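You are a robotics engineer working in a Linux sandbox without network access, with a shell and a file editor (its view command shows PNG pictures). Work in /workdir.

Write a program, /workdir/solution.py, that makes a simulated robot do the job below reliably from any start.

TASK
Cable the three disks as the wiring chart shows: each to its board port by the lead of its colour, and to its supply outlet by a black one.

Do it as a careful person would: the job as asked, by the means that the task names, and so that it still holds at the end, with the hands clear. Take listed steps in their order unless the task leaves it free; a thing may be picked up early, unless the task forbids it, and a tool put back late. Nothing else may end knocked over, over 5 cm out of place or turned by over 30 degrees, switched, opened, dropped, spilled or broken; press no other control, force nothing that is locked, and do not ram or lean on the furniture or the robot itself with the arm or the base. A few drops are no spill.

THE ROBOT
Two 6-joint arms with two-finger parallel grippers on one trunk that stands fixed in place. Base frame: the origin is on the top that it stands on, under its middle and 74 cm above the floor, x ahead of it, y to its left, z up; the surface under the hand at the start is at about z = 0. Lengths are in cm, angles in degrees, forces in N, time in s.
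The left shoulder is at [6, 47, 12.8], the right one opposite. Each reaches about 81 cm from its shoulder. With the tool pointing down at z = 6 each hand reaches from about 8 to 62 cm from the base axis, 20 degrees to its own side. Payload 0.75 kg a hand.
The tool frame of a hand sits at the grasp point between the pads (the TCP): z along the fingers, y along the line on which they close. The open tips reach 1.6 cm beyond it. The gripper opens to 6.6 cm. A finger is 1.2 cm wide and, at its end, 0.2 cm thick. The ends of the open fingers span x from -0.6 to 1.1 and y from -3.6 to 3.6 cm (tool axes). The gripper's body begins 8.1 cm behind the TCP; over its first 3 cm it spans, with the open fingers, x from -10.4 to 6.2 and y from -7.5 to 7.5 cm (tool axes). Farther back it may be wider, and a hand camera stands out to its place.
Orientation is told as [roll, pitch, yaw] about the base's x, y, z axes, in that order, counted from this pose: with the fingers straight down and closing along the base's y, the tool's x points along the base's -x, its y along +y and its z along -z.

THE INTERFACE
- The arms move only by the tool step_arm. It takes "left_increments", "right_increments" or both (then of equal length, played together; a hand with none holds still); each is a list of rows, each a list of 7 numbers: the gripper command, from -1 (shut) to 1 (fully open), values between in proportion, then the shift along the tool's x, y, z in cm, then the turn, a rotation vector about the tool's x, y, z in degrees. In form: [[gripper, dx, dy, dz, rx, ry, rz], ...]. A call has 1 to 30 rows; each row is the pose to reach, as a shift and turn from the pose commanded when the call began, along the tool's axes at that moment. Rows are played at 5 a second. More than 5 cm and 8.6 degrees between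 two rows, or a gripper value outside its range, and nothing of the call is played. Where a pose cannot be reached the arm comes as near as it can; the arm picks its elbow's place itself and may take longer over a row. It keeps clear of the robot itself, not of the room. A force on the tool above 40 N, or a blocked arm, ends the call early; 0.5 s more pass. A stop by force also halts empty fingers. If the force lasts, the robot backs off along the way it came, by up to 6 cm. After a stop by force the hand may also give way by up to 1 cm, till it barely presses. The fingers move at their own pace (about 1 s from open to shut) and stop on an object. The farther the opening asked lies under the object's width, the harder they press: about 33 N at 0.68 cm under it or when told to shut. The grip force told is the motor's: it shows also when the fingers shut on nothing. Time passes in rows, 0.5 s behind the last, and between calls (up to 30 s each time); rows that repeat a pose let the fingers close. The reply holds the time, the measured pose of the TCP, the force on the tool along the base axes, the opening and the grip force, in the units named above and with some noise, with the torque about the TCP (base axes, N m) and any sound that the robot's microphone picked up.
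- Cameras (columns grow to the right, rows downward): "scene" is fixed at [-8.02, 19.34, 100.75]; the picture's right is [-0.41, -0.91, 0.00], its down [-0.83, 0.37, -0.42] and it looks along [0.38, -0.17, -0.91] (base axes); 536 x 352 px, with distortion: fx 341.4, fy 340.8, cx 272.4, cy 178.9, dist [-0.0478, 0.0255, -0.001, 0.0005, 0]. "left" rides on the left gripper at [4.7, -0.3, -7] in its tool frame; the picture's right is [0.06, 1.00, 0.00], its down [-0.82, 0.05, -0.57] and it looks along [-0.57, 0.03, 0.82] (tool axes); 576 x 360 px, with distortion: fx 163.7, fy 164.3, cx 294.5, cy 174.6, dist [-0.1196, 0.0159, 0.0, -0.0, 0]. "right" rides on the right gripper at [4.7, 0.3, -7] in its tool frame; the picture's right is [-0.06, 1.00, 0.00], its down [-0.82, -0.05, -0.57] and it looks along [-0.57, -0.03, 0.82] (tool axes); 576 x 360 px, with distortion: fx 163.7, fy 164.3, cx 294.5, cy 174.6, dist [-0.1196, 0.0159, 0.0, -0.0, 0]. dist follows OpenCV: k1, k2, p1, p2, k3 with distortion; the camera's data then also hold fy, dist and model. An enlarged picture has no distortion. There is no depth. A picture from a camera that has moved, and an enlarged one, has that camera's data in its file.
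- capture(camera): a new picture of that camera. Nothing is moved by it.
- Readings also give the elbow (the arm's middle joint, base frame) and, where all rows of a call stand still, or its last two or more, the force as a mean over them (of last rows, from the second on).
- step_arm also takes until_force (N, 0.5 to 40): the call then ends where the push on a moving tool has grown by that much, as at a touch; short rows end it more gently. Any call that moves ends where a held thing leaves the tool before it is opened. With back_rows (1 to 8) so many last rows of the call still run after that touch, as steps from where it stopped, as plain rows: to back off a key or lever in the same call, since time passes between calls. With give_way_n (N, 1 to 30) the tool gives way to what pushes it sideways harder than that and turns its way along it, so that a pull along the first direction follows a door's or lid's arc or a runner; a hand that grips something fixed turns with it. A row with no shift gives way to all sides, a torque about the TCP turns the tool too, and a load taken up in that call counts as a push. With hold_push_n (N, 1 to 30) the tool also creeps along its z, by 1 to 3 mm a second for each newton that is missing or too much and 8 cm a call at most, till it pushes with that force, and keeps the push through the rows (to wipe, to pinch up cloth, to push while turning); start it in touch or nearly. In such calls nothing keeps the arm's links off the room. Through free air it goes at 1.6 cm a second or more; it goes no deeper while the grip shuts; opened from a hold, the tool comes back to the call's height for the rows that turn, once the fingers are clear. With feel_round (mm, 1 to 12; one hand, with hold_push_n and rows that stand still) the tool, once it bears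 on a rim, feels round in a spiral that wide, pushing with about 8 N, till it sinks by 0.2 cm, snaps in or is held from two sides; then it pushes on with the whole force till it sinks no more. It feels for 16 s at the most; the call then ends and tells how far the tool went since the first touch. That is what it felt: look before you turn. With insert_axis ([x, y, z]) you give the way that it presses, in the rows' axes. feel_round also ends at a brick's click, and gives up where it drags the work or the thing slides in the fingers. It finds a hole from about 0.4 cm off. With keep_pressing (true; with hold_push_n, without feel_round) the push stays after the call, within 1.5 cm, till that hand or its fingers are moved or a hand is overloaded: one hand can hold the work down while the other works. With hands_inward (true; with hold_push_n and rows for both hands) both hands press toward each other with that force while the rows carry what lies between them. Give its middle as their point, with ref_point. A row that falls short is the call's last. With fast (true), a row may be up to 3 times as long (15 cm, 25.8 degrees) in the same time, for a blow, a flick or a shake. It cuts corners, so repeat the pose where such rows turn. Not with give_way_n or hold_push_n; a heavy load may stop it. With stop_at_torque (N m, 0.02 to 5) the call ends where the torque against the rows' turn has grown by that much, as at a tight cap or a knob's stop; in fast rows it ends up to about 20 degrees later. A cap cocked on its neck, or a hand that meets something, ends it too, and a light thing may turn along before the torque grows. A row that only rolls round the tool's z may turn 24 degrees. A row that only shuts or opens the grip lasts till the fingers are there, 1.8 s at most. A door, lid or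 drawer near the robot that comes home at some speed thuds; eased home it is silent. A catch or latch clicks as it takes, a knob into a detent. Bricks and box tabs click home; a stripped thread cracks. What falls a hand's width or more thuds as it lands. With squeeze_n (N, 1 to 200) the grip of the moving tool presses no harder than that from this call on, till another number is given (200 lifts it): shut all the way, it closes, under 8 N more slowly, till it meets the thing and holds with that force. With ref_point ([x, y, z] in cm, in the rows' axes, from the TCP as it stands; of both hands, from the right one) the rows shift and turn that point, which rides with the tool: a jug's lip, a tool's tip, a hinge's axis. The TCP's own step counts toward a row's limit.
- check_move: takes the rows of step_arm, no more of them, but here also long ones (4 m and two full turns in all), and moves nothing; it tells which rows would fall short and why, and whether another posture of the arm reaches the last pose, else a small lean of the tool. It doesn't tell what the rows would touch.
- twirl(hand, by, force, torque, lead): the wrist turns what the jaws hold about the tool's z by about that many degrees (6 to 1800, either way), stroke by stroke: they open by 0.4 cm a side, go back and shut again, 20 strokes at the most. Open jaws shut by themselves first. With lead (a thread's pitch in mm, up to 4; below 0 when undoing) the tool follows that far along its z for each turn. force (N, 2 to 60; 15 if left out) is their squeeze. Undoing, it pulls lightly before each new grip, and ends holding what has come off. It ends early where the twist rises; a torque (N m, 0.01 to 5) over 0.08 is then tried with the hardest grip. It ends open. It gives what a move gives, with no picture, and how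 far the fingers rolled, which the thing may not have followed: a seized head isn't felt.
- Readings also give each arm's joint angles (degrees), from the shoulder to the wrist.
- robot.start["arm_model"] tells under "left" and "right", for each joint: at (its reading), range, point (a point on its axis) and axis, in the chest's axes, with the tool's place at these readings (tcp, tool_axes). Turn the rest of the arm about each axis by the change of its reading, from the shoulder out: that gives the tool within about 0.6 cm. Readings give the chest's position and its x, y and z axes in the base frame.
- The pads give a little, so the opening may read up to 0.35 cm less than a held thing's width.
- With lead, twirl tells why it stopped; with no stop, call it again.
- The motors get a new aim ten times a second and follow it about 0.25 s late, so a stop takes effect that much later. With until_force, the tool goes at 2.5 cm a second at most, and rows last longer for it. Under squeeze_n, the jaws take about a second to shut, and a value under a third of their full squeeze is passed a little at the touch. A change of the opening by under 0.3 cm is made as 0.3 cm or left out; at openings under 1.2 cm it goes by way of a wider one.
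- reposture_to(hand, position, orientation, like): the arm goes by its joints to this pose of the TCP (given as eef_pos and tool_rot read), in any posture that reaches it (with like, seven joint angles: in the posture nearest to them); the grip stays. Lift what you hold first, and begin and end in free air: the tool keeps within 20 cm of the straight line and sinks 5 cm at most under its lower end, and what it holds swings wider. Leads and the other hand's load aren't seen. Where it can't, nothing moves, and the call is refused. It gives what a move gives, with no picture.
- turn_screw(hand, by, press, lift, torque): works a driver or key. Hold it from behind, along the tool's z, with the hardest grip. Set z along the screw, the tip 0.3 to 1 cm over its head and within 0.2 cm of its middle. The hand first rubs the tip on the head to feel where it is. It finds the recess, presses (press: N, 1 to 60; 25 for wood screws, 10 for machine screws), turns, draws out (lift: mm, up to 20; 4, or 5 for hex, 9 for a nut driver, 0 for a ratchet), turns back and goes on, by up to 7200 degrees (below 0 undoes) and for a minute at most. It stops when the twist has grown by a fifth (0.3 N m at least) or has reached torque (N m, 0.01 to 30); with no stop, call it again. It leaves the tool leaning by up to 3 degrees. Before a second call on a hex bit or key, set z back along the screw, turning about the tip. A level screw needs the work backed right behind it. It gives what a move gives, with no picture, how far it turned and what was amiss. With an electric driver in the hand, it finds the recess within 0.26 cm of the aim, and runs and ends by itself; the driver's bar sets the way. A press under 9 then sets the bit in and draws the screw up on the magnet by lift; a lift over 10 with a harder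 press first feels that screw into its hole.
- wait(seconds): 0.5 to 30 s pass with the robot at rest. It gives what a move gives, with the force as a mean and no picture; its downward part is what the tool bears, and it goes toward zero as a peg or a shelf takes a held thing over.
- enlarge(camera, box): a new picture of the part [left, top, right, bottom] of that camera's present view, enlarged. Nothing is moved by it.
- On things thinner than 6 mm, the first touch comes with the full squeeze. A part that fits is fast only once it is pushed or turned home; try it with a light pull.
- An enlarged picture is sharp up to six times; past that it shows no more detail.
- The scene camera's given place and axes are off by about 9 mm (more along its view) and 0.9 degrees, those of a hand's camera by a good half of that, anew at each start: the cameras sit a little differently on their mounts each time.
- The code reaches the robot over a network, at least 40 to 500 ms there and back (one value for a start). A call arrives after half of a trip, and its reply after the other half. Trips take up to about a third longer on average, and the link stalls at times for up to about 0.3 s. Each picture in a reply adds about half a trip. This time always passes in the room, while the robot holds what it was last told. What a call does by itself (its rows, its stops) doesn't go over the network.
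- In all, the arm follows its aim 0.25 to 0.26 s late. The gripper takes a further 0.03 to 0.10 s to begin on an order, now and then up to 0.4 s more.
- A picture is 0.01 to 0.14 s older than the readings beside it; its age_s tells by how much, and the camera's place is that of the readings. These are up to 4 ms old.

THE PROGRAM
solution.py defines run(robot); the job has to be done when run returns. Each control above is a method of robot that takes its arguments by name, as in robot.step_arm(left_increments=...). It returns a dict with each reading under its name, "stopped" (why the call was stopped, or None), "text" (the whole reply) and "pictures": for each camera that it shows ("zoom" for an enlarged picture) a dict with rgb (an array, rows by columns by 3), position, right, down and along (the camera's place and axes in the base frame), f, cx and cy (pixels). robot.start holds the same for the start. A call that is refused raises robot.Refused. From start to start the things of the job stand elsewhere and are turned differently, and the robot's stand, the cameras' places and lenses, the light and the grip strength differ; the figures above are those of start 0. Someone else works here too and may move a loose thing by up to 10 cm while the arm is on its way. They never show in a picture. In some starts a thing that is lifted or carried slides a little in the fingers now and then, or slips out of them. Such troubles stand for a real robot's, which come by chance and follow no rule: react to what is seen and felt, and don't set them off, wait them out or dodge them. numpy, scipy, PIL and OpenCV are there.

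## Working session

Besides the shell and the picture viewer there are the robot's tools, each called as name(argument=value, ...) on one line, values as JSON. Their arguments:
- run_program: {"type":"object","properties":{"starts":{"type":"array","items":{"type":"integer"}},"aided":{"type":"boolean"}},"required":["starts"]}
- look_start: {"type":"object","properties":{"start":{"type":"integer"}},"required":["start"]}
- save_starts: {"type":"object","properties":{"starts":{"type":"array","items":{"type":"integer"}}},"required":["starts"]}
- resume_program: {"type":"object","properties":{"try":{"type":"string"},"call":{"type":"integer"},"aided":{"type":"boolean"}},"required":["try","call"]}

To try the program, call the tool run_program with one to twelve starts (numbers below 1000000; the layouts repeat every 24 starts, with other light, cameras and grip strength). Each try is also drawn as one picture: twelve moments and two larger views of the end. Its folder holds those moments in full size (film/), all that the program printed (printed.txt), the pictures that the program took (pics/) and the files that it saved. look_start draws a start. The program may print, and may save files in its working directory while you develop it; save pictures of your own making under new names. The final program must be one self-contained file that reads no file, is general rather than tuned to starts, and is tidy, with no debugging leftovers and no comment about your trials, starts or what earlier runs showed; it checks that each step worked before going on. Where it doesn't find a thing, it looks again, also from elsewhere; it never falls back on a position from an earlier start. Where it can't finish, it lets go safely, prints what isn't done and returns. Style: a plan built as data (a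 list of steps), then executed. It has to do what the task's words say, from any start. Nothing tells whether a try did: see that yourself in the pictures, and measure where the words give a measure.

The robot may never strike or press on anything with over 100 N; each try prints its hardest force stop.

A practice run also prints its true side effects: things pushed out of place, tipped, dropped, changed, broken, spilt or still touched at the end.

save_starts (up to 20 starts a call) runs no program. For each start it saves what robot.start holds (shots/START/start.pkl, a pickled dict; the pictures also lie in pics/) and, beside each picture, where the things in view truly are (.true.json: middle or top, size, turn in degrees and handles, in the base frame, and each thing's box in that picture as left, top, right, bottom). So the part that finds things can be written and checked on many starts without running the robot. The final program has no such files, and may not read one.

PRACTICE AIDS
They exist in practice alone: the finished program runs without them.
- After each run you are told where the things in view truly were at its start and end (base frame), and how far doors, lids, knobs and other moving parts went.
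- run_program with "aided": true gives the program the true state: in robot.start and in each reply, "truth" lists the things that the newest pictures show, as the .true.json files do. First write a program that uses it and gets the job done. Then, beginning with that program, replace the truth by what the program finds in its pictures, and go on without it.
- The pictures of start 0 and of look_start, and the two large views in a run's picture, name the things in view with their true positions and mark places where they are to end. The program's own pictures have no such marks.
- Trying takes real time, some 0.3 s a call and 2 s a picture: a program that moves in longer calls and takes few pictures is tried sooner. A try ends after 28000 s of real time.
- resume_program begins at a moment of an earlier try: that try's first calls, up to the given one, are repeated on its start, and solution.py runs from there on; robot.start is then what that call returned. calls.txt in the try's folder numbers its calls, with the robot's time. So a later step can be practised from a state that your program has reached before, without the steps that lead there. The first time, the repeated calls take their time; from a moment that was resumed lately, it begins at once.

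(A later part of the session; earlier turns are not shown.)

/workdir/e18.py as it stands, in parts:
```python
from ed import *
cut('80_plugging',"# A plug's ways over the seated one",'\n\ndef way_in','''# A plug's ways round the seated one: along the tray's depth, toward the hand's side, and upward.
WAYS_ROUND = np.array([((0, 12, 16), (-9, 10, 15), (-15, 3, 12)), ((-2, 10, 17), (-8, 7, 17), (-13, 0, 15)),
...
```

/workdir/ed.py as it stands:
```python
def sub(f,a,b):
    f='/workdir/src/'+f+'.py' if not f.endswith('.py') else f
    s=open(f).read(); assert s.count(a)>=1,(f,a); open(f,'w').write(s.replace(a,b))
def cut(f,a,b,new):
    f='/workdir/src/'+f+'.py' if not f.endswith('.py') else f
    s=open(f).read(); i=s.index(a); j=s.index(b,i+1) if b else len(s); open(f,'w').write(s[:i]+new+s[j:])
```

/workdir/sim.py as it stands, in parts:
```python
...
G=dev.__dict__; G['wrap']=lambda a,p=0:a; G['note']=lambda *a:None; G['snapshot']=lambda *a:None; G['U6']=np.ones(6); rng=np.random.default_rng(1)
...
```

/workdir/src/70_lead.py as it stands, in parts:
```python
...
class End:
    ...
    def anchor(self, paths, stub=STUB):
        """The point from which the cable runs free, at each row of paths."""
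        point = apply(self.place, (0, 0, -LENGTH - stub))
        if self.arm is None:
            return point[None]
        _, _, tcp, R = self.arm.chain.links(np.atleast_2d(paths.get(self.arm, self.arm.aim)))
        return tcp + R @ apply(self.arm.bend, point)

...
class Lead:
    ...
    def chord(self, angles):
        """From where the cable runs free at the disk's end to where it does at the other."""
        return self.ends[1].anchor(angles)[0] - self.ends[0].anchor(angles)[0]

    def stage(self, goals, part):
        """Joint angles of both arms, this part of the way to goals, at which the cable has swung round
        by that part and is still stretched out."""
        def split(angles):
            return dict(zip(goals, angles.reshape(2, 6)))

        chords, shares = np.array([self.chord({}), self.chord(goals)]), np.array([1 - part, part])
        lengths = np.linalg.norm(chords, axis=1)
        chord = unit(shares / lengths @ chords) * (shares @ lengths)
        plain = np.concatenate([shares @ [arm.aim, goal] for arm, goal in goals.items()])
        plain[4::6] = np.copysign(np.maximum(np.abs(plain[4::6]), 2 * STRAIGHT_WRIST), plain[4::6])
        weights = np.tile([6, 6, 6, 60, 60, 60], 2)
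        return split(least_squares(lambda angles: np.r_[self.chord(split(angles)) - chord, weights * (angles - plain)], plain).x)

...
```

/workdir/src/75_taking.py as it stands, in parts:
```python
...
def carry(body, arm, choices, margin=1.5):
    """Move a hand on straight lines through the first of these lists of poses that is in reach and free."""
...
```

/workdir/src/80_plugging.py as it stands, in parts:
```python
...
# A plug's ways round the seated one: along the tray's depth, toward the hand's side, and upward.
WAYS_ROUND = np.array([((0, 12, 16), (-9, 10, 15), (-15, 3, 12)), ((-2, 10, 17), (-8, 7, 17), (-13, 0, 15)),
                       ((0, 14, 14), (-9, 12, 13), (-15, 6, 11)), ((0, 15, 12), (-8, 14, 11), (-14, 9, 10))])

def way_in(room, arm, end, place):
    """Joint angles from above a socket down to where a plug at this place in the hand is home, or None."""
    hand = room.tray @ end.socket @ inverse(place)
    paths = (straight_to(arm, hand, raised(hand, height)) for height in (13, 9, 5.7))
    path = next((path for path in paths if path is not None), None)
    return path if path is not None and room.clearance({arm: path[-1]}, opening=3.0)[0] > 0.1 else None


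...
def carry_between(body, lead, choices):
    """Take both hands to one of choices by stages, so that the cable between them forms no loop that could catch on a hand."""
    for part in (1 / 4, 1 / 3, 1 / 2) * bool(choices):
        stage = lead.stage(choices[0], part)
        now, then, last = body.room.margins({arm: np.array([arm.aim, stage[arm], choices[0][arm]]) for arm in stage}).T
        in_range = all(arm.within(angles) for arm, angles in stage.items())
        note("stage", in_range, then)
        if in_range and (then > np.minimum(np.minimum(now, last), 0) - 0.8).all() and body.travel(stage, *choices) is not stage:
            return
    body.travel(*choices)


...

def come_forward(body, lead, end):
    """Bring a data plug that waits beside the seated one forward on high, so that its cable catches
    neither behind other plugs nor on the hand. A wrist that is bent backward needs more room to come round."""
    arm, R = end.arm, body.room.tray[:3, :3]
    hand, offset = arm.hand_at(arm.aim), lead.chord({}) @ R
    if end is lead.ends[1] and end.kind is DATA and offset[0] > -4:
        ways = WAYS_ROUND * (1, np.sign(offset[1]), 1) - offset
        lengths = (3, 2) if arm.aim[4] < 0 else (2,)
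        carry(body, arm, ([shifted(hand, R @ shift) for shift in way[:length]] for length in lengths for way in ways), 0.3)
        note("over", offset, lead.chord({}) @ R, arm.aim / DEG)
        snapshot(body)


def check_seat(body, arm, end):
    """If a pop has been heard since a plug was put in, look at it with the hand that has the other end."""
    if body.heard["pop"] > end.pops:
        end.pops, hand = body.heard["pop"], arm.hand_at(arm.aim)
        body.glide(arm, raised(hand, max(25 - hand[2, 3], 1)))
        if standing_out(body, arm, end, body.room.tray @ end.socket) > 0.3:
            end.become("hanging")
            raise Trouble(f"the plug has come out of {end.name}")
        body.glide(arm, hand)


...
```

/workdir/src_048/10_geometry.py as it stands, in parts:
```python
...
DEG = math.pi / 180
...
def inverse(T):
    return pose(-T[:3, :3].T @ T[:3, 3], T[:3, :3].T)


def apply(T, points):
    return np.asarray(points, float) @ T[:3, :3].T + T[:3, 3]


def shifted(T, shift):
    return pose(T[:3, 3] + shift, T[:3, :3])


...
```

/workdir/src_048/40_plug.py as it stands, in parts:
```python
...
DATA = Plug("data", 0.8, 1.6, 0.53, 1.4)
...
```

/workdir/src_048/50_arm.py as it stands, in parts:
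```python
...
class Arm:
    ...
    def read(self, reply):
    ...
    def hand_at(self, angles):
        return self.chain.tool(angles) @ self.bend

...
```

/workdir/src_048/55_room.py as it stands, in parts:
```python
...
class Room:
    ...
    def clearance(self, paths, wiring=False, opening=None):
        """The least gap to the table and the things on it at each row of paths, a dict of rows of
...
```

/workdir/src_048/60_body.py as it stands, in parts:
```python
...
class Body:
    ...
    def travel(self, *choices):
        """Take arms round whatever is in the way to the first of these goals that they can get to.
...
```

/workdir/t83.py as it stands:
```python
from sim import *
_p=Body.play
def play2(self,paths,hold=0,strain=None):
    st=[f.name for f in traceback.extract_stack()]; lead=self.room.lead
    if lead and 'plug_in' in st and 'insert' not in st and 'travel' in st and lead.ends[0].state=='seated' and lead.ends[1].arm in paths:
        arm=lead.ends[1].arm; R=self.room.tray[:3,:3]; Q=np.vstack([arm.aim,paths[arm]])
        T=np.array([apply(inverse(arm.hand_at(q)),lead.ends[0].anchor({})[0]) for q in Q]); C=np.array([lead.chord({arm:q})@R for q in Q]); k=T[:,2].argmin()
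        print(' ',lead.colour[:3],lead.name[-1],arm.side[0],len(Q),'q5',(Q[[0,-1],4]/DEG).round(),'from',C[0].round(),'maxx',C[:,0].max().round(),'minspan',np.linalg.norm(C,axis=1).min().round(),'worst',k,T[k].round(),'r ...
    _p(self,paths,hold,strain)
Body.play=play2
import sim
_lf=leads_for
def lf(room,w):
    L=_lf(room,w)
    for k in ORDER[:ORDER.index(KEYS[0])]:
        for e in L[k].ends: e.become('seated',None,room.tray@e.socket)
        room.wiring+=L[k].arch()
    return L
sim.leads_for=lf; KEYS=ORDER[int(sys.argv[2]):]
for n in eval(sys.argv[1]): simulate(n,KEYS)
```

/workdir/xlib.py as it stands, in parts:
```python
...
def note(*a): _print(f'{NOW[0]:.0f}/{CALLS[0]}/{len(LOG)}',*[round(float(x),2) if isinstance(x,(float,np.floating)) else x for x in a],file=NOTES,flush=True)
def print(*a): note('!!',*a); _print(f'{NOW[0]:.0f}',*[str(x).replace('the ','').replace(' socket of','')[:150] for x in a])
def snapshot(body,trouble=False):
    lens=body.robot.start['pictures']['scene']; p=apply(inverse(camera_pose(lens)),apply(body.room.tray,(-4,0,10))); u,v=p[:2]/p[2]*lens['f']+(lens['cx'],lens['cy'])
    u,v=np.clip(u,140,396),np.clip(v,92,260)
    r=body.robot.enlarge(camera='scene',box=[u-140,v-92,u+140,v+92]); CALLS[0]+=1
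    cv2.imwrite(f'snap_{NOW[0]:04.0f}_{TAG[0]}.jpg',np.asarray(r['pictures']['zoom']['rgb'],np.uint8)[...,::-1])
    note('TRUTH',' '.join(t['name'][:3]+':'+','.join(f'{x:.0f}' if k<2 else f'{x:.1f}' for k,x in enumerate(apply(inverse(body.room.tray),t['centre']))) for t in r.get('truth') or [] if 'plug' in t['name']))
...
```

```bash
cd /workdir; cat > e19.py <<'EOF'
from ed import *
cut('80_plugging',"WAYS_ROUND = ",'\n\ndef way_in','''WAYS_ROUND = np.array([((0, 12, 16), (-9, 10, 15)), ((-2, 10, 17), (-9, 6, 17)), ((0, 14, 14), (-9, 12, 13)), ((0, 15, 12), (-8, 14, 11))])
''')
cut('80_plugging','def come_forward','def check_seat','''def come_forward(body, lead, end, goal):
    """Take the hand that has a lead's second plug to its goal. If it waits beside the seated one, it comes
    round that on high with the cable stretched out, so that this catches neither behind other plugs nor on the hand."""
    arm, R = end.arm, body.room.tray[:3, :3]
    hand, offset = arm.hand_at(arm.aim), lead.chord({}) @ R
    if end is lead.ends[0] or offset[0] < -4:
        body.travel(goal)
        return
    if end.kind is DATA:
        ways = WAYS_ROUND * (1, np.sign(offset[1]), 1) - offset
        carry(body, arm, ([shifted(hand, R @ shift) for shift in way] for way in ways), 0.3)
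    note("over", offset, lead.chord({}) @ R, arm.aim / DEG)
    snapshot(body)
    carry_between(body, lead, [goal])


''')
sub('80_plugging','''        come_forward(body, lead, end)
        body.travel({arm: path[0]})
''','''        come_forward(body, lead, end, {arm: path[0]})
''')
sub('80_plugging','"""Take both hands to one of choices by stages, so that the cable between them forms no loop that could catch on a hand."""','"""Take hands to one of choices by stages, so that their lead\'s cable forms no loop that could catch on a hand."""')
sub('70_lead','angles.reshape(2, 6)','angles.reshape(-1, 6)')
sub('70_lead','np.tile([6, 6, 6, 60, 60, 60], 2)','np.tile([6, 6, 6, 60, 60, 60], len(goals))')
sub('70_lead','"""Joint angles of both arms, this part','"""Joint angles of the arms, this part')
EOF
python3 e19.py; export OMP_NUM_THREADS=1; python3 - <<'EOF'
s=open('/workdir/t83.py').read()
a=s.index('def play2'); b=s.index('Body.play=play2')
s=s[:a]+'''QQ=[]
def play2(self,paths,hold=0,strain=None):
    QQ.append(np.array(next(iter(paths.values())))); _p(self,paths,hold,strain)
_cf=come_forward
def cf(body,lead,end,goal):
    QQ.clear(); _cf(body,lead,end,goal)
    arm=end.arm; R=body.room.tray[:3,:3]; Q=np.vstack(QQ)
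    T=np.array([apply(inverse(arm.hand_at(q)),lead.ends[0].anchor({})[0]) for q in Q]); C=np.array([lead.chord({arm:q})@R for q in Q]); k=T[:,2].argmin(); S=np.linalg.norm(C,axis=1)
    if C[0,0]>-4: print(' ',lead.colour[:3],lead.name[-1],arm.side[0],[len(q) for q in QQ],'q5',(Q[[0,-1],4]/DEG).round(),'from',C[0].round(),'maxx',C[len(QQ[0]):,0].max(initial=-99).round(),'span',S.min().round(),S.max().round(),'worst',k,T[k].round(),'roll',max(abs(arm.hand_at(q)[2,1]) for q in Q).round(1),'clear',body.room.clearance({arm:Q},True)[[0,-1]].round(1),body.room.clearance({arm:Q},True).min().round(1),flush=True)
G['come_forward']=cf
'''+s[b:]
open('/workdir/t83.py','w').write(s)
EOF
(timeout 60 sh -c 'python3 t83.py "(3,0,2,4,6,8,10,12)" 5;python3 t83.py "(3,)" 0' > s1.txt 2>&1 &  timeout 60 sh -c 'python3 t83.py "(19,1,5,7,9,11,13)" 5;python3 t83.py "(19,)" 0' > s2.txt 2>&1; wait); cat s1.txt s2.txt | grep -v '^ *$' | sed 's/array//g; s/  */ /g; s/\. / /g; s/\.\]/]/g'
```

```text
 red 1 r [9, 4, 4, 5, 6] q5 [38 83] from [ 3 -14 13] maxx -9.0 span 10.0 20.0 worst 27 [-6 -0 8] roll 0.1 clear [1.5 1 ] 0.2
3 [32.22 -7.33] 3s rows 506 singular 7
 red 1 r [9, 3, 4, 4, 6] q5 [40 83] from [ 3 -14 13] maxx -9.0 span 10.0 20.0 worst 25 [-6 -0 8] roll 0.1 clear [1.4 1 ] 0.2
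0 [34.28 -5.07] 3s rows 541 singular 18
 red 1 r [9, 3, 3, 3, 3] q5 [50 92] from [ 3 -14 13] maxx -9.0 span 10.0 20.0 worst 20 [-6 -0 8] roll 0.1 clear [1.7 1 ] 0.3
2 [28.07 -5.75] 3s rows 484 singular 20
4 [36.78 0.38] 3s rows 687 singular 7
6 [27.93 0.53] 4s rows 584 singular 0
 red 1 r [9, 3, 3, 3, 3] q5 [52 84] from [ 3 -14 13] maxx -9.0 span 10.0 20.0 worst 20 [-6 -0 8] roll 0.0 clear [1.7 1 ] 0.3
8 [27.61 -5.87] 7s rows 481 singular 11
 red1: pick-l0 take-r1 plug-l0[5s] plug-r1
 red 1 r [6, 4, 7, 7, 7] q5 [-56 86] from [ 0 -12 16] maxx -8.0 span 10.0 20.0 worst 30 [-6 -0 8] roll 0.1 clear [1.8 1 ] 0.1
10 [32.61 -4.77] 3s rows 547 singular 28
 red 1 r [9, 6, 8, 6, 7] q5 [ 69 -75] from [ 3 -14 13] maxx -8.0 span 10.0 20.0 worst 35 [-6 -0 8] roll 0.1 clear [2.8 1 ] 0.1
12 [33.5 -6.96] 7s rows 540 singular 26
 red1: pick-l0 take-r1 plug-l0[6s] plug-r1
 yel 2 l [11, 6, 7, 6, 8] q5 [ 31 -70] from [ 1 17 9] maxx -8.0 span 12.0 20.0 worst 37 [-6 -6 8] roll 0.2 clear [10 8.7] 8.2
 blu 3 l [11, 4, 4, 4, 4] q5 [32 74] from [ 1 17 9] maxx -9.0 span 16.0 20.0 worst 26 [ -6 -12 8] roll 0.0 clear [2.1 0 ] -0.0
 bla 1 r [28] q5 [ 36 -76] from [ 4 -14 12] maxx -99.0 span 18.0 20.0 worst 12 [14 10 3] roll 0.2 clear [0.9 0.4] -0.5
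 red 1 r [6, 5, 7, 7, 7] q5 [-59 83] from [ 0 -12 16] maxx -9.0 span 10.0 20.0 worst 31 [-6 -0 8] roll 0.1 clear [2 1] -0.0
3 [32.22 -7.33] 19s rows 3498 singular 36
 red 1 r [9, 3, 4, 5, 6] q5 [38 84] from [ 3 -14 13] maxx -9.0 span 10.0 20.0 worst 26 [-6 -0 8] roll 0.1 clear [1.5 1 ] 0.2
19 [31.63 -5.72] 4s rows 500 singular 0
 red 1 r [9, 3, 4, 5, 6] q5 [38 84] from [ 3 -14 13] maxx -9.0 span 10.0 20.0 worst 26 [-6 -0 8] roll 0.1 clear [1.5 1 ] 0.2
1 [31.16 -6.34] 3s rows 453 singular 0
 red 1 r [9, 3, 3, 4, 5] q5 [34 82] from [ 3 -14 13] maxx -9.0 span 10.0 20.0 worst 23 [-6 -0 8] roll 0.0 clear [1.4 1 ] 0.2
5 [23.03 -6.43] 6s rows 480 singular 9
 red 1 r [9, 3, 3, 3, 3] q5 [44 80] from [ 3 -14 13] maxx -9.0 span 10.0 20.0 worst 20 [-6 -0 8] roll 0.0 clear [1.7 1 ] 0.3
7 [ 32.37 -10.37] 4s rows 452 singular 8
 red 1 r [9, 4, 4, 4, 5] q5 [39 80] from [ 3 -14 13] maxx -9.0 span 9.0 20.0 worst 25 [-9 -0 5] roll 0.1 clear [1.5 0.9] 0.6
9 [29.42 -0.87] 3s rows 473 singular 22
11 [28.5 -0.35] 3s rows 654 singular 7
 red 1 r [9, 33] q5 [-62 86] from [ 3 -14 13] maxx -5.0 span 8.0 20.0 worst 22 [ 6 -10 -3] roll 0.2 clear [1.3 0.9] -0.3
13 [32.33 -5.79] 4s rows 519 singular 25
 yel 2 l [11, 6, 7, 6, 8] q5 [ 31 -71] from [ 1 17 9] maxx -8.0 span 12.0 20.0 worst 37 [-6 -6 8] roll 0.3 clear [10 8.7] 8.2
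 blu 3 l [11, 4, 4, 4, 4] q5 [31 75] from [ 1 17 9] maxx -9.0 span 16.0 20.0 worst 26 [ -6 -12 8] roll 0.0 clear [2.1 0 ] -0.0
 bla 1 r [28] q5 [-65 78] from [ 4 -17 8] maxx -99.0 span 15.0 20.0 worst 13 [9 7 4] roll 0.3 clear [0.8 0.5] -0.3
 red 1 r [9, 4, 7, 7, 7] q5 [-60 84] from [ 3 -14 13] maxx -8.0 span 10.0 20.0 worst 33 [-6 -0 8] roll 0.1 clear [1.2 1 ] 0.0
19 [31.63 -5.72] 22s rows 3392 singular 29
```

```bash
cd /workdir; export OMP_NUM_THREADS=1; sed -i "s/^G\['come_forward'\]=cf/G['come_forward']=cf; G['note']=lambda *a:a[0]=='stage' and len(sys.argv)>3 and print('     ',*a)/" t83.py; sed -i 's/note("stage", in_range, then)/note("stage", in_range, then, now, last, [(q \/ DEG).round() for q in stage.values()])/' src/80_plugging.py; (timeout 60 python3 t83.py "(13,13,13)" 5 v > s1.txt 2>&1 &  timeout 60 python3 t83.py "(19,)" 4 v > s2.txt 2>&1; wait); cat s1.txt s2.txt | grep -v '^ *$' | sed 's/array//g; s/  */ /g; s/\. / /g; s/\.\]/]/g'
```

```text
 stage True [9.51 8.62 2.76 9 7.95 6.05 9.97 7.14] [8.75 8.26 8.5 9 8.56 5.44 9.32 5.43] [ 9.63 6.99 0.86 9 5.44 8.56 9.06 11.23] [([ 62., -17., 121., 68., 20., -68]), ([ 64., -13., 117., 20., 33., -17])]
 stage True [10.2 8.93 -0.49 9 7.15 6.85 9.74 8.91] [9.51 8.62 2.76 9 7.95 6.05 9.97 7.14] [ 9.63 6.99 0.86 9 5.44 8.56 9.06 11.23] [([ 66., -7., 112., 82., -20., -76]), ([ 49., -9., 107., 20., 34., -21])]
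 stage True [10.02 9.21 0.03 9 6.31 7.69 11.5 10.11] [10.2 8.93 -0.49 9 7.15 6.85 9.74 8.91] [ 9.63 6.99 0.86 9 5.44 8.56 9.06 11.23] [([ 66., 3., 100., 96., -37., -84]), ([ 42., -3., 100., 21., 36., -24])]
 stage True [ 9.94 30.43 2.96 9 3.69 10.31 10.77] [10.14 34.42 4.13 9 0.85 13.15 5.79] [ 4.02 21.53 0.93 9 11.39 2.61 9.37] [([ 68., 6., 87., -17., 51., 29])]
 stage True [ 9.38 25.38 2.68 9 6.41 7.59 14.1 ] [ 9.94 30.43 2.96 9 3.69 10.31 10.77] [ 4.02 21.53 0.93 9 11.39 2.61 9.37] [([ 75., 19., 77., -28., 63., 49])]
 stage True [ 6.11 22.57 1.51 9 8.97 5.03 11.3 ] [ 9.38 25.38 2.68 9 6.41 7.59 14.1 ] [ 4.02 21.53 0.93 9 11.39 2.61 9.37] [([ 78., 36., 62., -39., 74., 70])]
 red 1 r [9, 4, 4, 5, 7] q5 [38 86] from [ 3 -14 13] maxx -9.0 span 10.0 20.0 worst 28 [-11 -0 3] roll 0.1 clear [1.5 0.9] 0.8
13 [32.33 -5.79] 3s rows 500 singular 18
 stage True [ 8.03 5.3 4.44 9 7.85 6.15 10.23 2.63] [4.95 3.85 7.45 9 8.56 5.44 9.32 1.31] [9.63 2.11 1.36 9 5.44 8.56 9.06 6.89] [([ 85., -1., 84., -28., 65., 40]), ([ 74., -12., 121., -27., 27., 32])]
 stage True [ 8.84 6.5 -0.57 9 7.09 6.91 10.79 4.05] [ 8.03 5.3 4.44 9 7.85 6.15 10.23 2.63] [9.63 2.11 1.36 9 5.44 8.56 9.06 6.89] [([ 77., 2., 86., -42., 62., 56]), ([ 64., -7., 112., -30., 33., 38])]
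 stage True [ 7.25 3.29 -1.82 9 6.28 7.72 11.85 5.49] [ 8.84 6.5 -0.57 9 7.09 6.91 10.79 4.05] [9.63 2.11 1.36 9 5.44 8.56 9.06 6.89] [([ 71., 7., 86., -56., 58., 72]), ([ 57., -1., 101., -33., 39., 43])]
 stage True [ 9.58 26.98 2.77 9 3.68 10.32 9.54] [ 9.91 29.91 4.13 9 0.85 13.15 5.77] [ 4.02 21.53 0.93 9 11.39 2.61 9.37] [([ 78., 15., 79., -45., 69., 70])]
 stage True [ 8.91 24.14 2.42 9 6.37 7.63 13.44] [ 9.58 26.98 2.77 9 3.68 10.32 9.54] [ 4.02 21.53 0.93 9 11.39 2.61 9.37] [([ 81., 27., 71., -47., 75., 77])]
 stage True [ 6.15 22.28 1.28 9 8.93 5.07 12.81] [ 8.91 24.14 2.42 9 6.37 7.63 13.44] [ 4.02 21.53 0.93 9 11.39 2.61 9.37] [([ 80., 41., 57., -48., 80., 84])]
 red 1 r [9, 4, 4, 4, 4] q5 [48 86] from [ 3 -14 13] maxx -9.0 span 10.0 20.0 worst 24 [-11 -0 3] roll 0.1 clear [1.8 0.9] 0.8
13 [32.33 -5.79] 5s rows 468 singular 9
 red1: pick-l0 take-r1 plug-l0[4s] plug-r1
 stage True [10.14 8.12 4.53 9 7.97 6.03 7.5 6.8 ] [7.64 7.66 9.3 9 8.56 5.44 9.32 4.09] [ 9.63 6.99 0.86 9 5.44 8.56 9.06 11.23] [([ 69., -13., 108., 35., 20., -33]), ([ 63., -21., 124., 28., 24., -40])]
 stage True [10.18 7.77 4.1 9 7.18 6.82 5.32 9.04] [10.14 8.12 4.53 9 7.97 6.03 7.5 6.8 ] [ 9.63 6.99 0.86 9 5.44 8.56 9.06 11.23] [([ 68., -5., 105., 60., -20., -53]), ([ 49., -17., 111., 26., 28., -36])]
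 stage True [ 9.99 9.19 3.29 9 6.33 7.67 8.88 10.07] [10.18 7.77 4.1 9 7.18 6.82 5.32 9.04] [ 9.63 6.99 0.86 9 5.44 8.56 9.06 11.23] [([ 67., 4., 97., 85., -37., -73]), ([ 41., -8., 101., 24., 33., -32])]
 stage True [ 9.94 30.43 2.96 9 3.69 10.31 10.77] [10.14 34.42 4.13 9 0.85 13.15 5.79] [ 4.02 21.53 0.93 9 11.39 2.61 9.37] [([ 68., 6., 87., -17., 51., 29])]
 stage True [ 9.38 25.38 2.68 9 6.41 7.59 14.1 ] [ 9.94 30.43 2.96 9 3.69 10.31 10.77] [ 4.02 21.53 0.93 9 11.39 2.61 9.37] [([ 75., 19., 77., -28., 63., 49])]
 stage True [ 6.11 22.57 1.51 9 8.97 5.03 11.3 ] [ 9.38 25.38 2.68 9 6.41 7.59 14.1 ] [ 4.02 21.53 0.93 9 11.39 2.61 9.37] [([ 78., 36., 62., -39., 74., 70])]
 red 1 r [9, 4, 4, 5, 7] q5 [38 86] from [ 3 -14 13] maxx -9.0 span 10.0 20.0 worst 28 [-11 -0 3] roll 0.1 clear [1.5 0.9] 0.8
13 [32.33 -5.79] 3s rows 490 singular 17
 stage True [8.15 8.8 5.2 9 7.34 6.66 8.32 7.28] [7 6.66 9.5 9 7.75 6.25 3.39 5.72] [ 9.13 5.3 1.05 9 5.44 8.56 7.9 10.5 ] [([ 45., -14., 129., 72., 20., -107]), ([ 59., 4., 89., 17., 35., -22])]
 stage True [9.18 9.47 5.11 9 6.75 7.25 9.75 9.63] [8.15 8.8 5.2 9 7.34 6.66 8.32 7.28] [ 9.13 5.3 1.05 9 5.44 8.56 7.9 10.5 ] [([ 57., -0., 110., 92., -20., -108]), ([ 45., 2., 88., 19., 36., -25])]
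 stage True [ 9.7 8.37 4.3 9 6.11 7.89 8.82 12.58] [9.18 9.47 5.11 9 6.75 7.25 9.75 9.63] [ 9.13 5.3 1.05 9 5.44 8.56 7.9 10.5 ] [([ 64., 12., 88., 113., -47., -109]), ([ 38., 1., 90., 21., 37., -28])]
 stage True [ 9.64 43.03 -1.28 9 1.67 12.33 4.04] [ 9.85 43.65 1.05 9 1.38 12.62 7.23] [ 9.98 34.47 0.55 9 1.37 12.63 9.27] [([ 39., -6., 111., 49., 20., -45])]
 stage True [ 9.62 42.57 -1.32 9 1.77 12.23 3.67] [ 9.85 43.65 1.05 9 1.38 12.62 7.23] [ 9.98 34.47 0.55 9 1.37 12.63 9.27] [([ 40., -8., 114., 58., 20., -50])]
 stage True [ 9.48 40.85 -0.93 9 1.88 12.12 2.52] [ 9.85 43.65 1.05 9 1.38 12.62 7.23] [ 9.98 34.47 0.55 9 1.37 12.63 9.27] [([ 57., -9., 122., 76., -20., -59])]
 bla 1 r [28] q5 [ 36 -76] from [ 4 -14 12] maxx -99.0 span 17.0 20.0 worst 11 [12 8 5] roll 0.3 clear [1 0.5] -0.0
 stage True [7.43 7.38 6.06 9 8.81 5.19 8.98 4.86] [5.57 5.9 8.07 9 9.78 4.22 5.66 4.19] [ 9.5 5.29 0.8 9 5.44 8.56 8.15 10.32] [([78., -1., 91., -6., 46., 11]), ([ 73., -21., 130., -14., 27., 15])]
 stage True [ 8.89 8.68 -0.12 9 7.75 6.25 11.32 5.98] [7.43 7.38 6.06 9 8.81 5.19 8.98 4.86] [ 9.5 5.29 0.8 9 5.44 8.56 8.15 10.32] [([ 72., 2., 86., -20., 55., 31]), ([ 59., -13., 119., -4., 30., 2])]
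 stage True [ 6.73 6.88 -2.14 9 6.62 7.38 12.24 7.84] [ 8.89 8.68 -0.12 9 7.75 6.25 11.32 5.98] [ 9.5 5.29 0.8 9 5.44 8.56 8.15 10.32] [([ 68., 8., 79., -33., 63., 51]), ([ 48., -4., 105., 7., 34., -11])]
 stage True [ 9.95 30.81 3.34 9 3.58 10.42 8.39] [10.14 34.33 4.13 9 0.85 13.15 5.86] [ 6.19 18.72 0.98 9 11.38 2.62 12.91] [([ 69., 6., 85., -19., 50., 29])]
 stage True [ 9.51 26.01 1.91 9 6.25 7.75 10.47] [ 9.95 30.81 3.34 9 3.58 10.42 8.39] [ 6.19 18.72 0.98 9 11.38 2.62 12.91] [([ 74., 16., 74., -29., 62., 47])]
 stage True [ 8.75 21.66 0.19 9 8.86 5.14 11.92] [ 9.51 26.01 1.91 9 6.25 7.75 10.47] [ 6.19 18.72 0.98 9 11.38 2.62 12.91] [([ 78., 29., 61., -39., 73., 65])]
 red 1 r [9, 3, 4, 5, 6] q5 [38 84] from [ 3 -14 13] maxx -9.0 span 10.0 20.0 worst 26 [-6 -0 8] roll 0.1 clear [1.5 1 ] 0.2
19 [31.63 -5.72] 6s rows 1013 singular 32
```

```bash
cd /workdir && ls && ls src && wc -l src/*.py solution.py && diff -r src src_048 | head -300
```

```text
__pycache__
armfit.py
ba0.py
ba1.pkl
ba1.py
ba2.pkl
ba2.py
build.sh
cal_all.pkl
chk.py
dev.py
e1.py
e10.py
e11.py
e12.py
e13.py
e14.py
e15.py
e16.py
e17.py
e18.py
e19.py
e2.py
e3.py
e4.py
e5.py
e6.py
e7.py
e8.py
e9.py
ed.py
ff.py
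final_candidate_a.py
final_candidate_b.py
geo.py
holds.pkl
hv.py
l4.sh
layouts.pkl
lg.sh
lib0.py
mont.py
nt.sh
pics
pq.py
ps.py
ps2.py
pv.py
runs
s1.txt
s2.txt
shots
sim.py
sim2.py
sim_all.txt
sn.sh
solution.py
sp.py
src
src_024
src_025
src_029
src_030
src_034
src_036
src_037
src_038
src_042
src_044
src_045
src_048
start0
strip.py
t1.py
t10.py
t11.py
t12.py
t13.py
t14.py
t15.py
t16.py
t17.py
t18.py
t19.py
t2.py
t20.py
t21.py
t22.py
t23.py
t24.py
t25.py
t26.py
t27.py
t28.py
t29.py
t3.py
t30.py
t31.py
t32.py
t33.py
t34.py
t35.py
t4.py
t40.py
t41.py
t42.py
t43.py
t44.py
t45.py
t46.py
t47.py
t48.py
t49.py
t5.py
t50.py
t51.py
t52.py
t53.py
t54.py
t55.py
t6.py
t60.py
t61.py
t62.py
t62a.txt
t63.py
t64.py
t7.py
t70.py
t71.py
t72.py
t73.py
t74.py
t75.py
t76.py
t77.py
t78.py
t79.py
t8.py
t80.py
t81.py
t82.py
t83.py
t9.py
traym.py
v
vw.py
wd.py
x1.py
x10.py
x11.py
x12.py
x13.py
x14.py
x15.py
x2.py
x3.py
x4.py
x5.py
x6.py
x7.py
x8.py
x9.py
xc.py
xlib.py
10_geometry.py
20_picture.py
30_tray.py
40_plug.py
45_chart.py
50_arm.py
55_room.py
60_body.py
65_survey.py
70_lead.py
75_taking.py
80_plugging.py
90_plan.py
95_job.py
   173 src/10_geometry.py
   188 src/20_picture.py
    99 src/30_tray.py
   245 src/40_plug.py
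    64 src/45_chart.py
   191 src/50_arm.py
   152 src/55_room.py
   178 src/60_body.py
   141 src/65_survey.py
   163 src/70_lead.py
   481 src/75_taking.py
   285 src/80_plugging.py
   108 src/90_plan.py
   144 src/95_job.py
  2562 solution.py
  5174 total
diff -r src/70_lead.py src_048/70_lead.py
37c37
<     fingers with which an arm gets the plug to its socket. pops counts those that had been heard when it was last known to be home."""
---
>     fingers with which an arm gets the plug to its socket."""
41c41
<         self.best_slant, self.pops = SLANT, 0
---
>         self.best_slant = SLANT
112c112
<         """Joint angles of the arms, this part of the way to goals, at which the cable has swung round
---
>         """Joint angles of both arms, this part of the way to goals, at which the cable has swung round
115c115
<             return dict(zip(goals, angles.reshape(-1, 6)))
---
>             return dict(zip(goals, angles.reshape(2, 6)))
122c122
<         weights = np.tile([6, 6, 6, 60, 60, 60], len(goals))
---
>         weights = np.tile([6, 6, 6, 60, 60, 60], 2)
diff -r src/75_taking.py src_048/75_taking.py
170c170
< def carry(body, arm, choices, margin=1.5):
---
> def carry(body, arm, choices):
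176c176
<             if (clear > min(clear[0] - 0.3, margin)).all():
---
>             if (clear > min(clear[0] - 0.3, 1.5)).all():
diff -r src/80_plugging.py src_048/80_plugging.py
9,10c9,10
< # A plug's ways round the seated one: along the tray's depth, toward the hand's side, and upward.
< WAYS_ROUND = np.array([((0, 12, 16), (-9, 10, 15)), ((-2, 10, 17), (-9, 6, 17)), ((0, 14, 14), (-9, 12, 13)), ((0, 15, 12), (-8, 14, 11))])
---
> # A plug's ways over the seated one: along the tray's depth, toward the hand's side, and upward.
> WAYS_OVER = np.array([((0, 12, 16), (-9, 10, 15)), ((0, 14, 14), (-9, 12, 13)), ((0, 15, 12), (-8, 14, 11))])
56c56
<     """Take hands to one of choices by stages, so that their lead's cable forms no loop that could catch on a hand."""
---
>     """Take both hands to one of choices by stages, so that the cable between them forms no loop that could catch on a hand."""
61c61
<         note("stage", in_range, then, now, last, [(q / DEG).round() for q in stage.values()])
---
>         note("stage", in_range, then)
204,228c204,210
< def come_forward(body, lead, end, goal):
<     """Take the hand that has a lead's second plug to its goal. If it waits beside the seated one, it comes
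<     round that on high with the cable stretched out, so that this catches neither behind other plugs nor on the hand."""
<     arm, R = end.arm, body.room.tray[:3, :3]
<     hand, offset = arm.hand_at(arm.aim), lead.chord({}) @ R
<     if end is lead.ends[0] or offset[0] < -4:
<         body.travel(goal)
<         return
<     if end.kind is DATA:
<         ways = WAYS_ROUND * (1, np.sign(offset[1]), 1) - offset
<         carry(body, arm, ([shifted(hand, R @ shift) for shift in way] for way in ways), 0.3)
<     note("over", offset, lead.chord({}) @ R, arm.aim / DEG)
<     snapshot(body)
<     carry_between(body, lead, [goal])
< 
< 
< def check_seat(body, arm, end):
<     """If a pop has been heard since a plug was put in, look at it with the hand that has the other end."""
<     if body.heard["pop"] > end.pops:
<         end.pops, hand = body.heard["pop"], arm.hand_at(arm.aim)
<         body.glide(arm, raised(hand, max(25 - hand[2, 3], 1)))
<         if standing_out(body, arm, end, body.room.tray @ end.socket) > 0.3:
<             end.become("hanging")
<             raise Trouble(f"the plug has come out of {end.name}")
<         body.glide(arm, hand)
---
> def lift_over(body, lead, end):
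>     """Bring a data plug that waits low beside the seated one forward on high, so that its cable doesn't catch behind other plugs."""
>     hand, R = end.arm.hand_at(end.arm.aim), body.room.tray[:3, :3]
>     offset = lead.chord({}) @ R
>     if end is lead.ends[1] and end.kind is DATA and offset[0] > -4 and offset[2] < 10:
>         ways = WAYS_OVER * (1, np.sign(offset[1]), 1) - offset
>         carry(body, end.arm, ([shifted(hand, R @ shift) for shift in way] for way in ways))
245c227,228
<         come_forward(body, lead, end, {arm: path[0]})
---
>         lift_over(body, lead, end)
>         body.travel({arm: path[0]})
248,249d230
<     if not other.arm:
<         check_seat(body, arm, other)
251d231
<     end.pops = body.heard["pop"]
```

```bash
cd /workdir && cat build.sh && cat strip.py && cat x15.py && cat wd.py && cat xlib.py
```

```text
#!/bin/sh
# build.sh [experiment.py]: concatenates the sources (and an experiment that overrides run) to solution.py
cd /workdir; cat src/[0-9][0-9]_*.py "$@" > solution.py; python3 -m py_compile solution.py
"""Builds the final solution.py: the sources without the development hooks."""
import glob,re,py_compile
out=[]
for f in sorted(glob.glob('/workdir/src/[0-9][0-9]_*.py')):
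    lines=[l for l in open(f).read().strip('\n').split('\n')
           if not re.match(r'\s*(note\(|TAG\[0\]|snapshot\(|pictures?(\[-1\])?\.e\.update)',l)]
    out.append('\n'.join(lines))
text='\n\n\n'.join(out)+'\n'
assert not re.search(r'\bnote\(|U6|LOG|TAG|clock\(|snapshot|\.e\.',text)
open('/workdir/solution.py','w').write(text); py_compile.compile('/workdir/solution.py',doraise=True)


def trials(body):
    for key in ORDER[:2]:
        fit_lead(body,key); print(key,body.leads[key].fitted)
    raise Enough
JOB=[(survey,),(trials,)]; CAP=720


import threading,os,_thread,sys
def watchdog(limit):
    def bark():
        threading.Event().wait(limit); sys.stdout.write('WATCHDOG\n'); sys.stdout.flush(); _thread.interrupt_main()
        threading.Event().wait(60); os._exit(1)
    threading.Thread(target=bark,daemon=True).start()


import pickle,time,os
np.set_printoptions(precision=2,suppress=True,linewidth=200)
LOG=[]; TAG=['']; NOW=[0.0]; BODY=[None]; T0=time.time()
U6=np.array([1,1,1,DEG,DEG,DEG])
def clock(): return f't={NOW[0]:.0f} real={time.time()-T0:.0f} cpu={time.process_time():.0f}'
def wrap(a, period=2 * math.pi): return (a + period / 2) % period - period / 2
_call=Body.call
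def call(self,control,**a):
    BODY[0]=self; r=_call(self,control,**a); NOW[0]=r.get('t',NOW[0]); self.last=r; CALLS[0]+=1
    for l in r['text'].split('\n'):
        if l.startswith('heard'): (note if l=='heard: snap' else print)(l,TAG[0])
    if NOW[0]>CAP: raise Enough
    return r
class Enough(BaseException): pass
CAP=2400
Body.call=call
_look=Body.peer
def look(self,arm,*a,**k):
    p=_look(self,arm,*a,**k)
    LOG.append(dict(side=arm.side,reading=arm.reading,joints=arm.joints,width=arm.width,camera=p.camera,hand=arm.hand,t=NOW[0],
        data=dict(png=cv2.imencode('.png',np.asarray(p.rgb,np.uint8))[1],f=p.f,cx=p.centre[0],cy=p.centre[1]),covered=np.packbits(p.covered),tag=TAG[0],truth=self.last.get('truth')))
    p.e=LOG[-1]; return p
Body.peer=look
LAY=[None]
def dump(body,name='log.pkl'):
    pickle.dump(dict(log=LOG,tray=body.room.tray,chart=body.room.chart,layout=LAY[0],arms={a.side:dict(offsets=a.offsets,bend=a.bend,mount=a.mount,given=a.given_mount) for a in body.arms}),open(name,'wb'))
NOTES=open('notes.txt','w'); _print=print; CALLS=[0]
def note(*a): _print(f'{NOW[0]:.0f}/{CALLS[0]}/{len(LOG)}',*[round(float(x),2) if isinstance(x,(float,np.floating)) else x for x in a],file=NOTES,flush=True)
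def print(*a): note('!!',*a); _print(f'{NOW[0]:.0f}',*[str(x).replace('the ','').replace(' socket of','')[:150] for x in a])
def snapshot(body,trouble=False):
    lens=body.robot.start['pictures']['scene']; p=apply(inverse(camera_pose(lens)),apply(body.room.tray,(-4,0,10))); u,v=p[:2]/p[2]*lens['f']+(lens['cx'],lens['cy'])
    u,v=np.clip(u,140,396),np.clip(v,92,260)
    r=body.robot.enlarge(camera='scene',box=[u-140,v-92,u+140,v+92]); CALLS[0]+=1
    cv2.imwrite(f'snap_{NOW[0]:04.0f}_{TAG[0]}.jpg',np.asarray(r['pictures']['zoom']['rgb'],np.uint8)[...,::-1])
    note('TRUTH',' '.join(t['name'][:3]+':'+','.join(f'{x:.0f}' if k<2 else f'{x:.1f}' for k,x in enumerate(apply(inverse(body.room.tray),t['centre']))) for t in r.get('truth') or [] if 'plug' in t['name']))
_refit=refit_plug
def refit_plug(picture,colour,kind,guess,spread,error):
    r=_refit(picture,colour,kind,guess,spread,error); picture.e.update(kind=kind.name,sunk=len(kind.outlines)==1,guess=guess,place=r[0],share=r[1],colour=colour); return r
_scan=scan_table
def scan_table(body,*a):
    TAG[0]='scan'; _scan(body,*a)
    note('SCAN',clock(),[(p.colour[:3]+p.kind.name[0],round(p.score,2),round(float(p.crowding),2),*middle_of(p.place)[:2].round().tolist()) for p in body.plugs])
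    if LAY[0] is None:
        LAY[0]=(body.room.tray,body.room.chart,[]); note('TRAY',body.room.tray[:3,3],yaw_of(body.room.tray)/DEG)
    LAY[0][2].extend((p.score,p.colour,p.kind.name,p.place) for p in body.plugs)
_run=run
def run(robot):
    watchdog(4900)
    try: _run(robot)
    except (Enough,KeyboardInterrupt): print('ENOUGH')
    finally: print('END',clock(),dict(BODY[0].heard)); dump(BODY[0])
```

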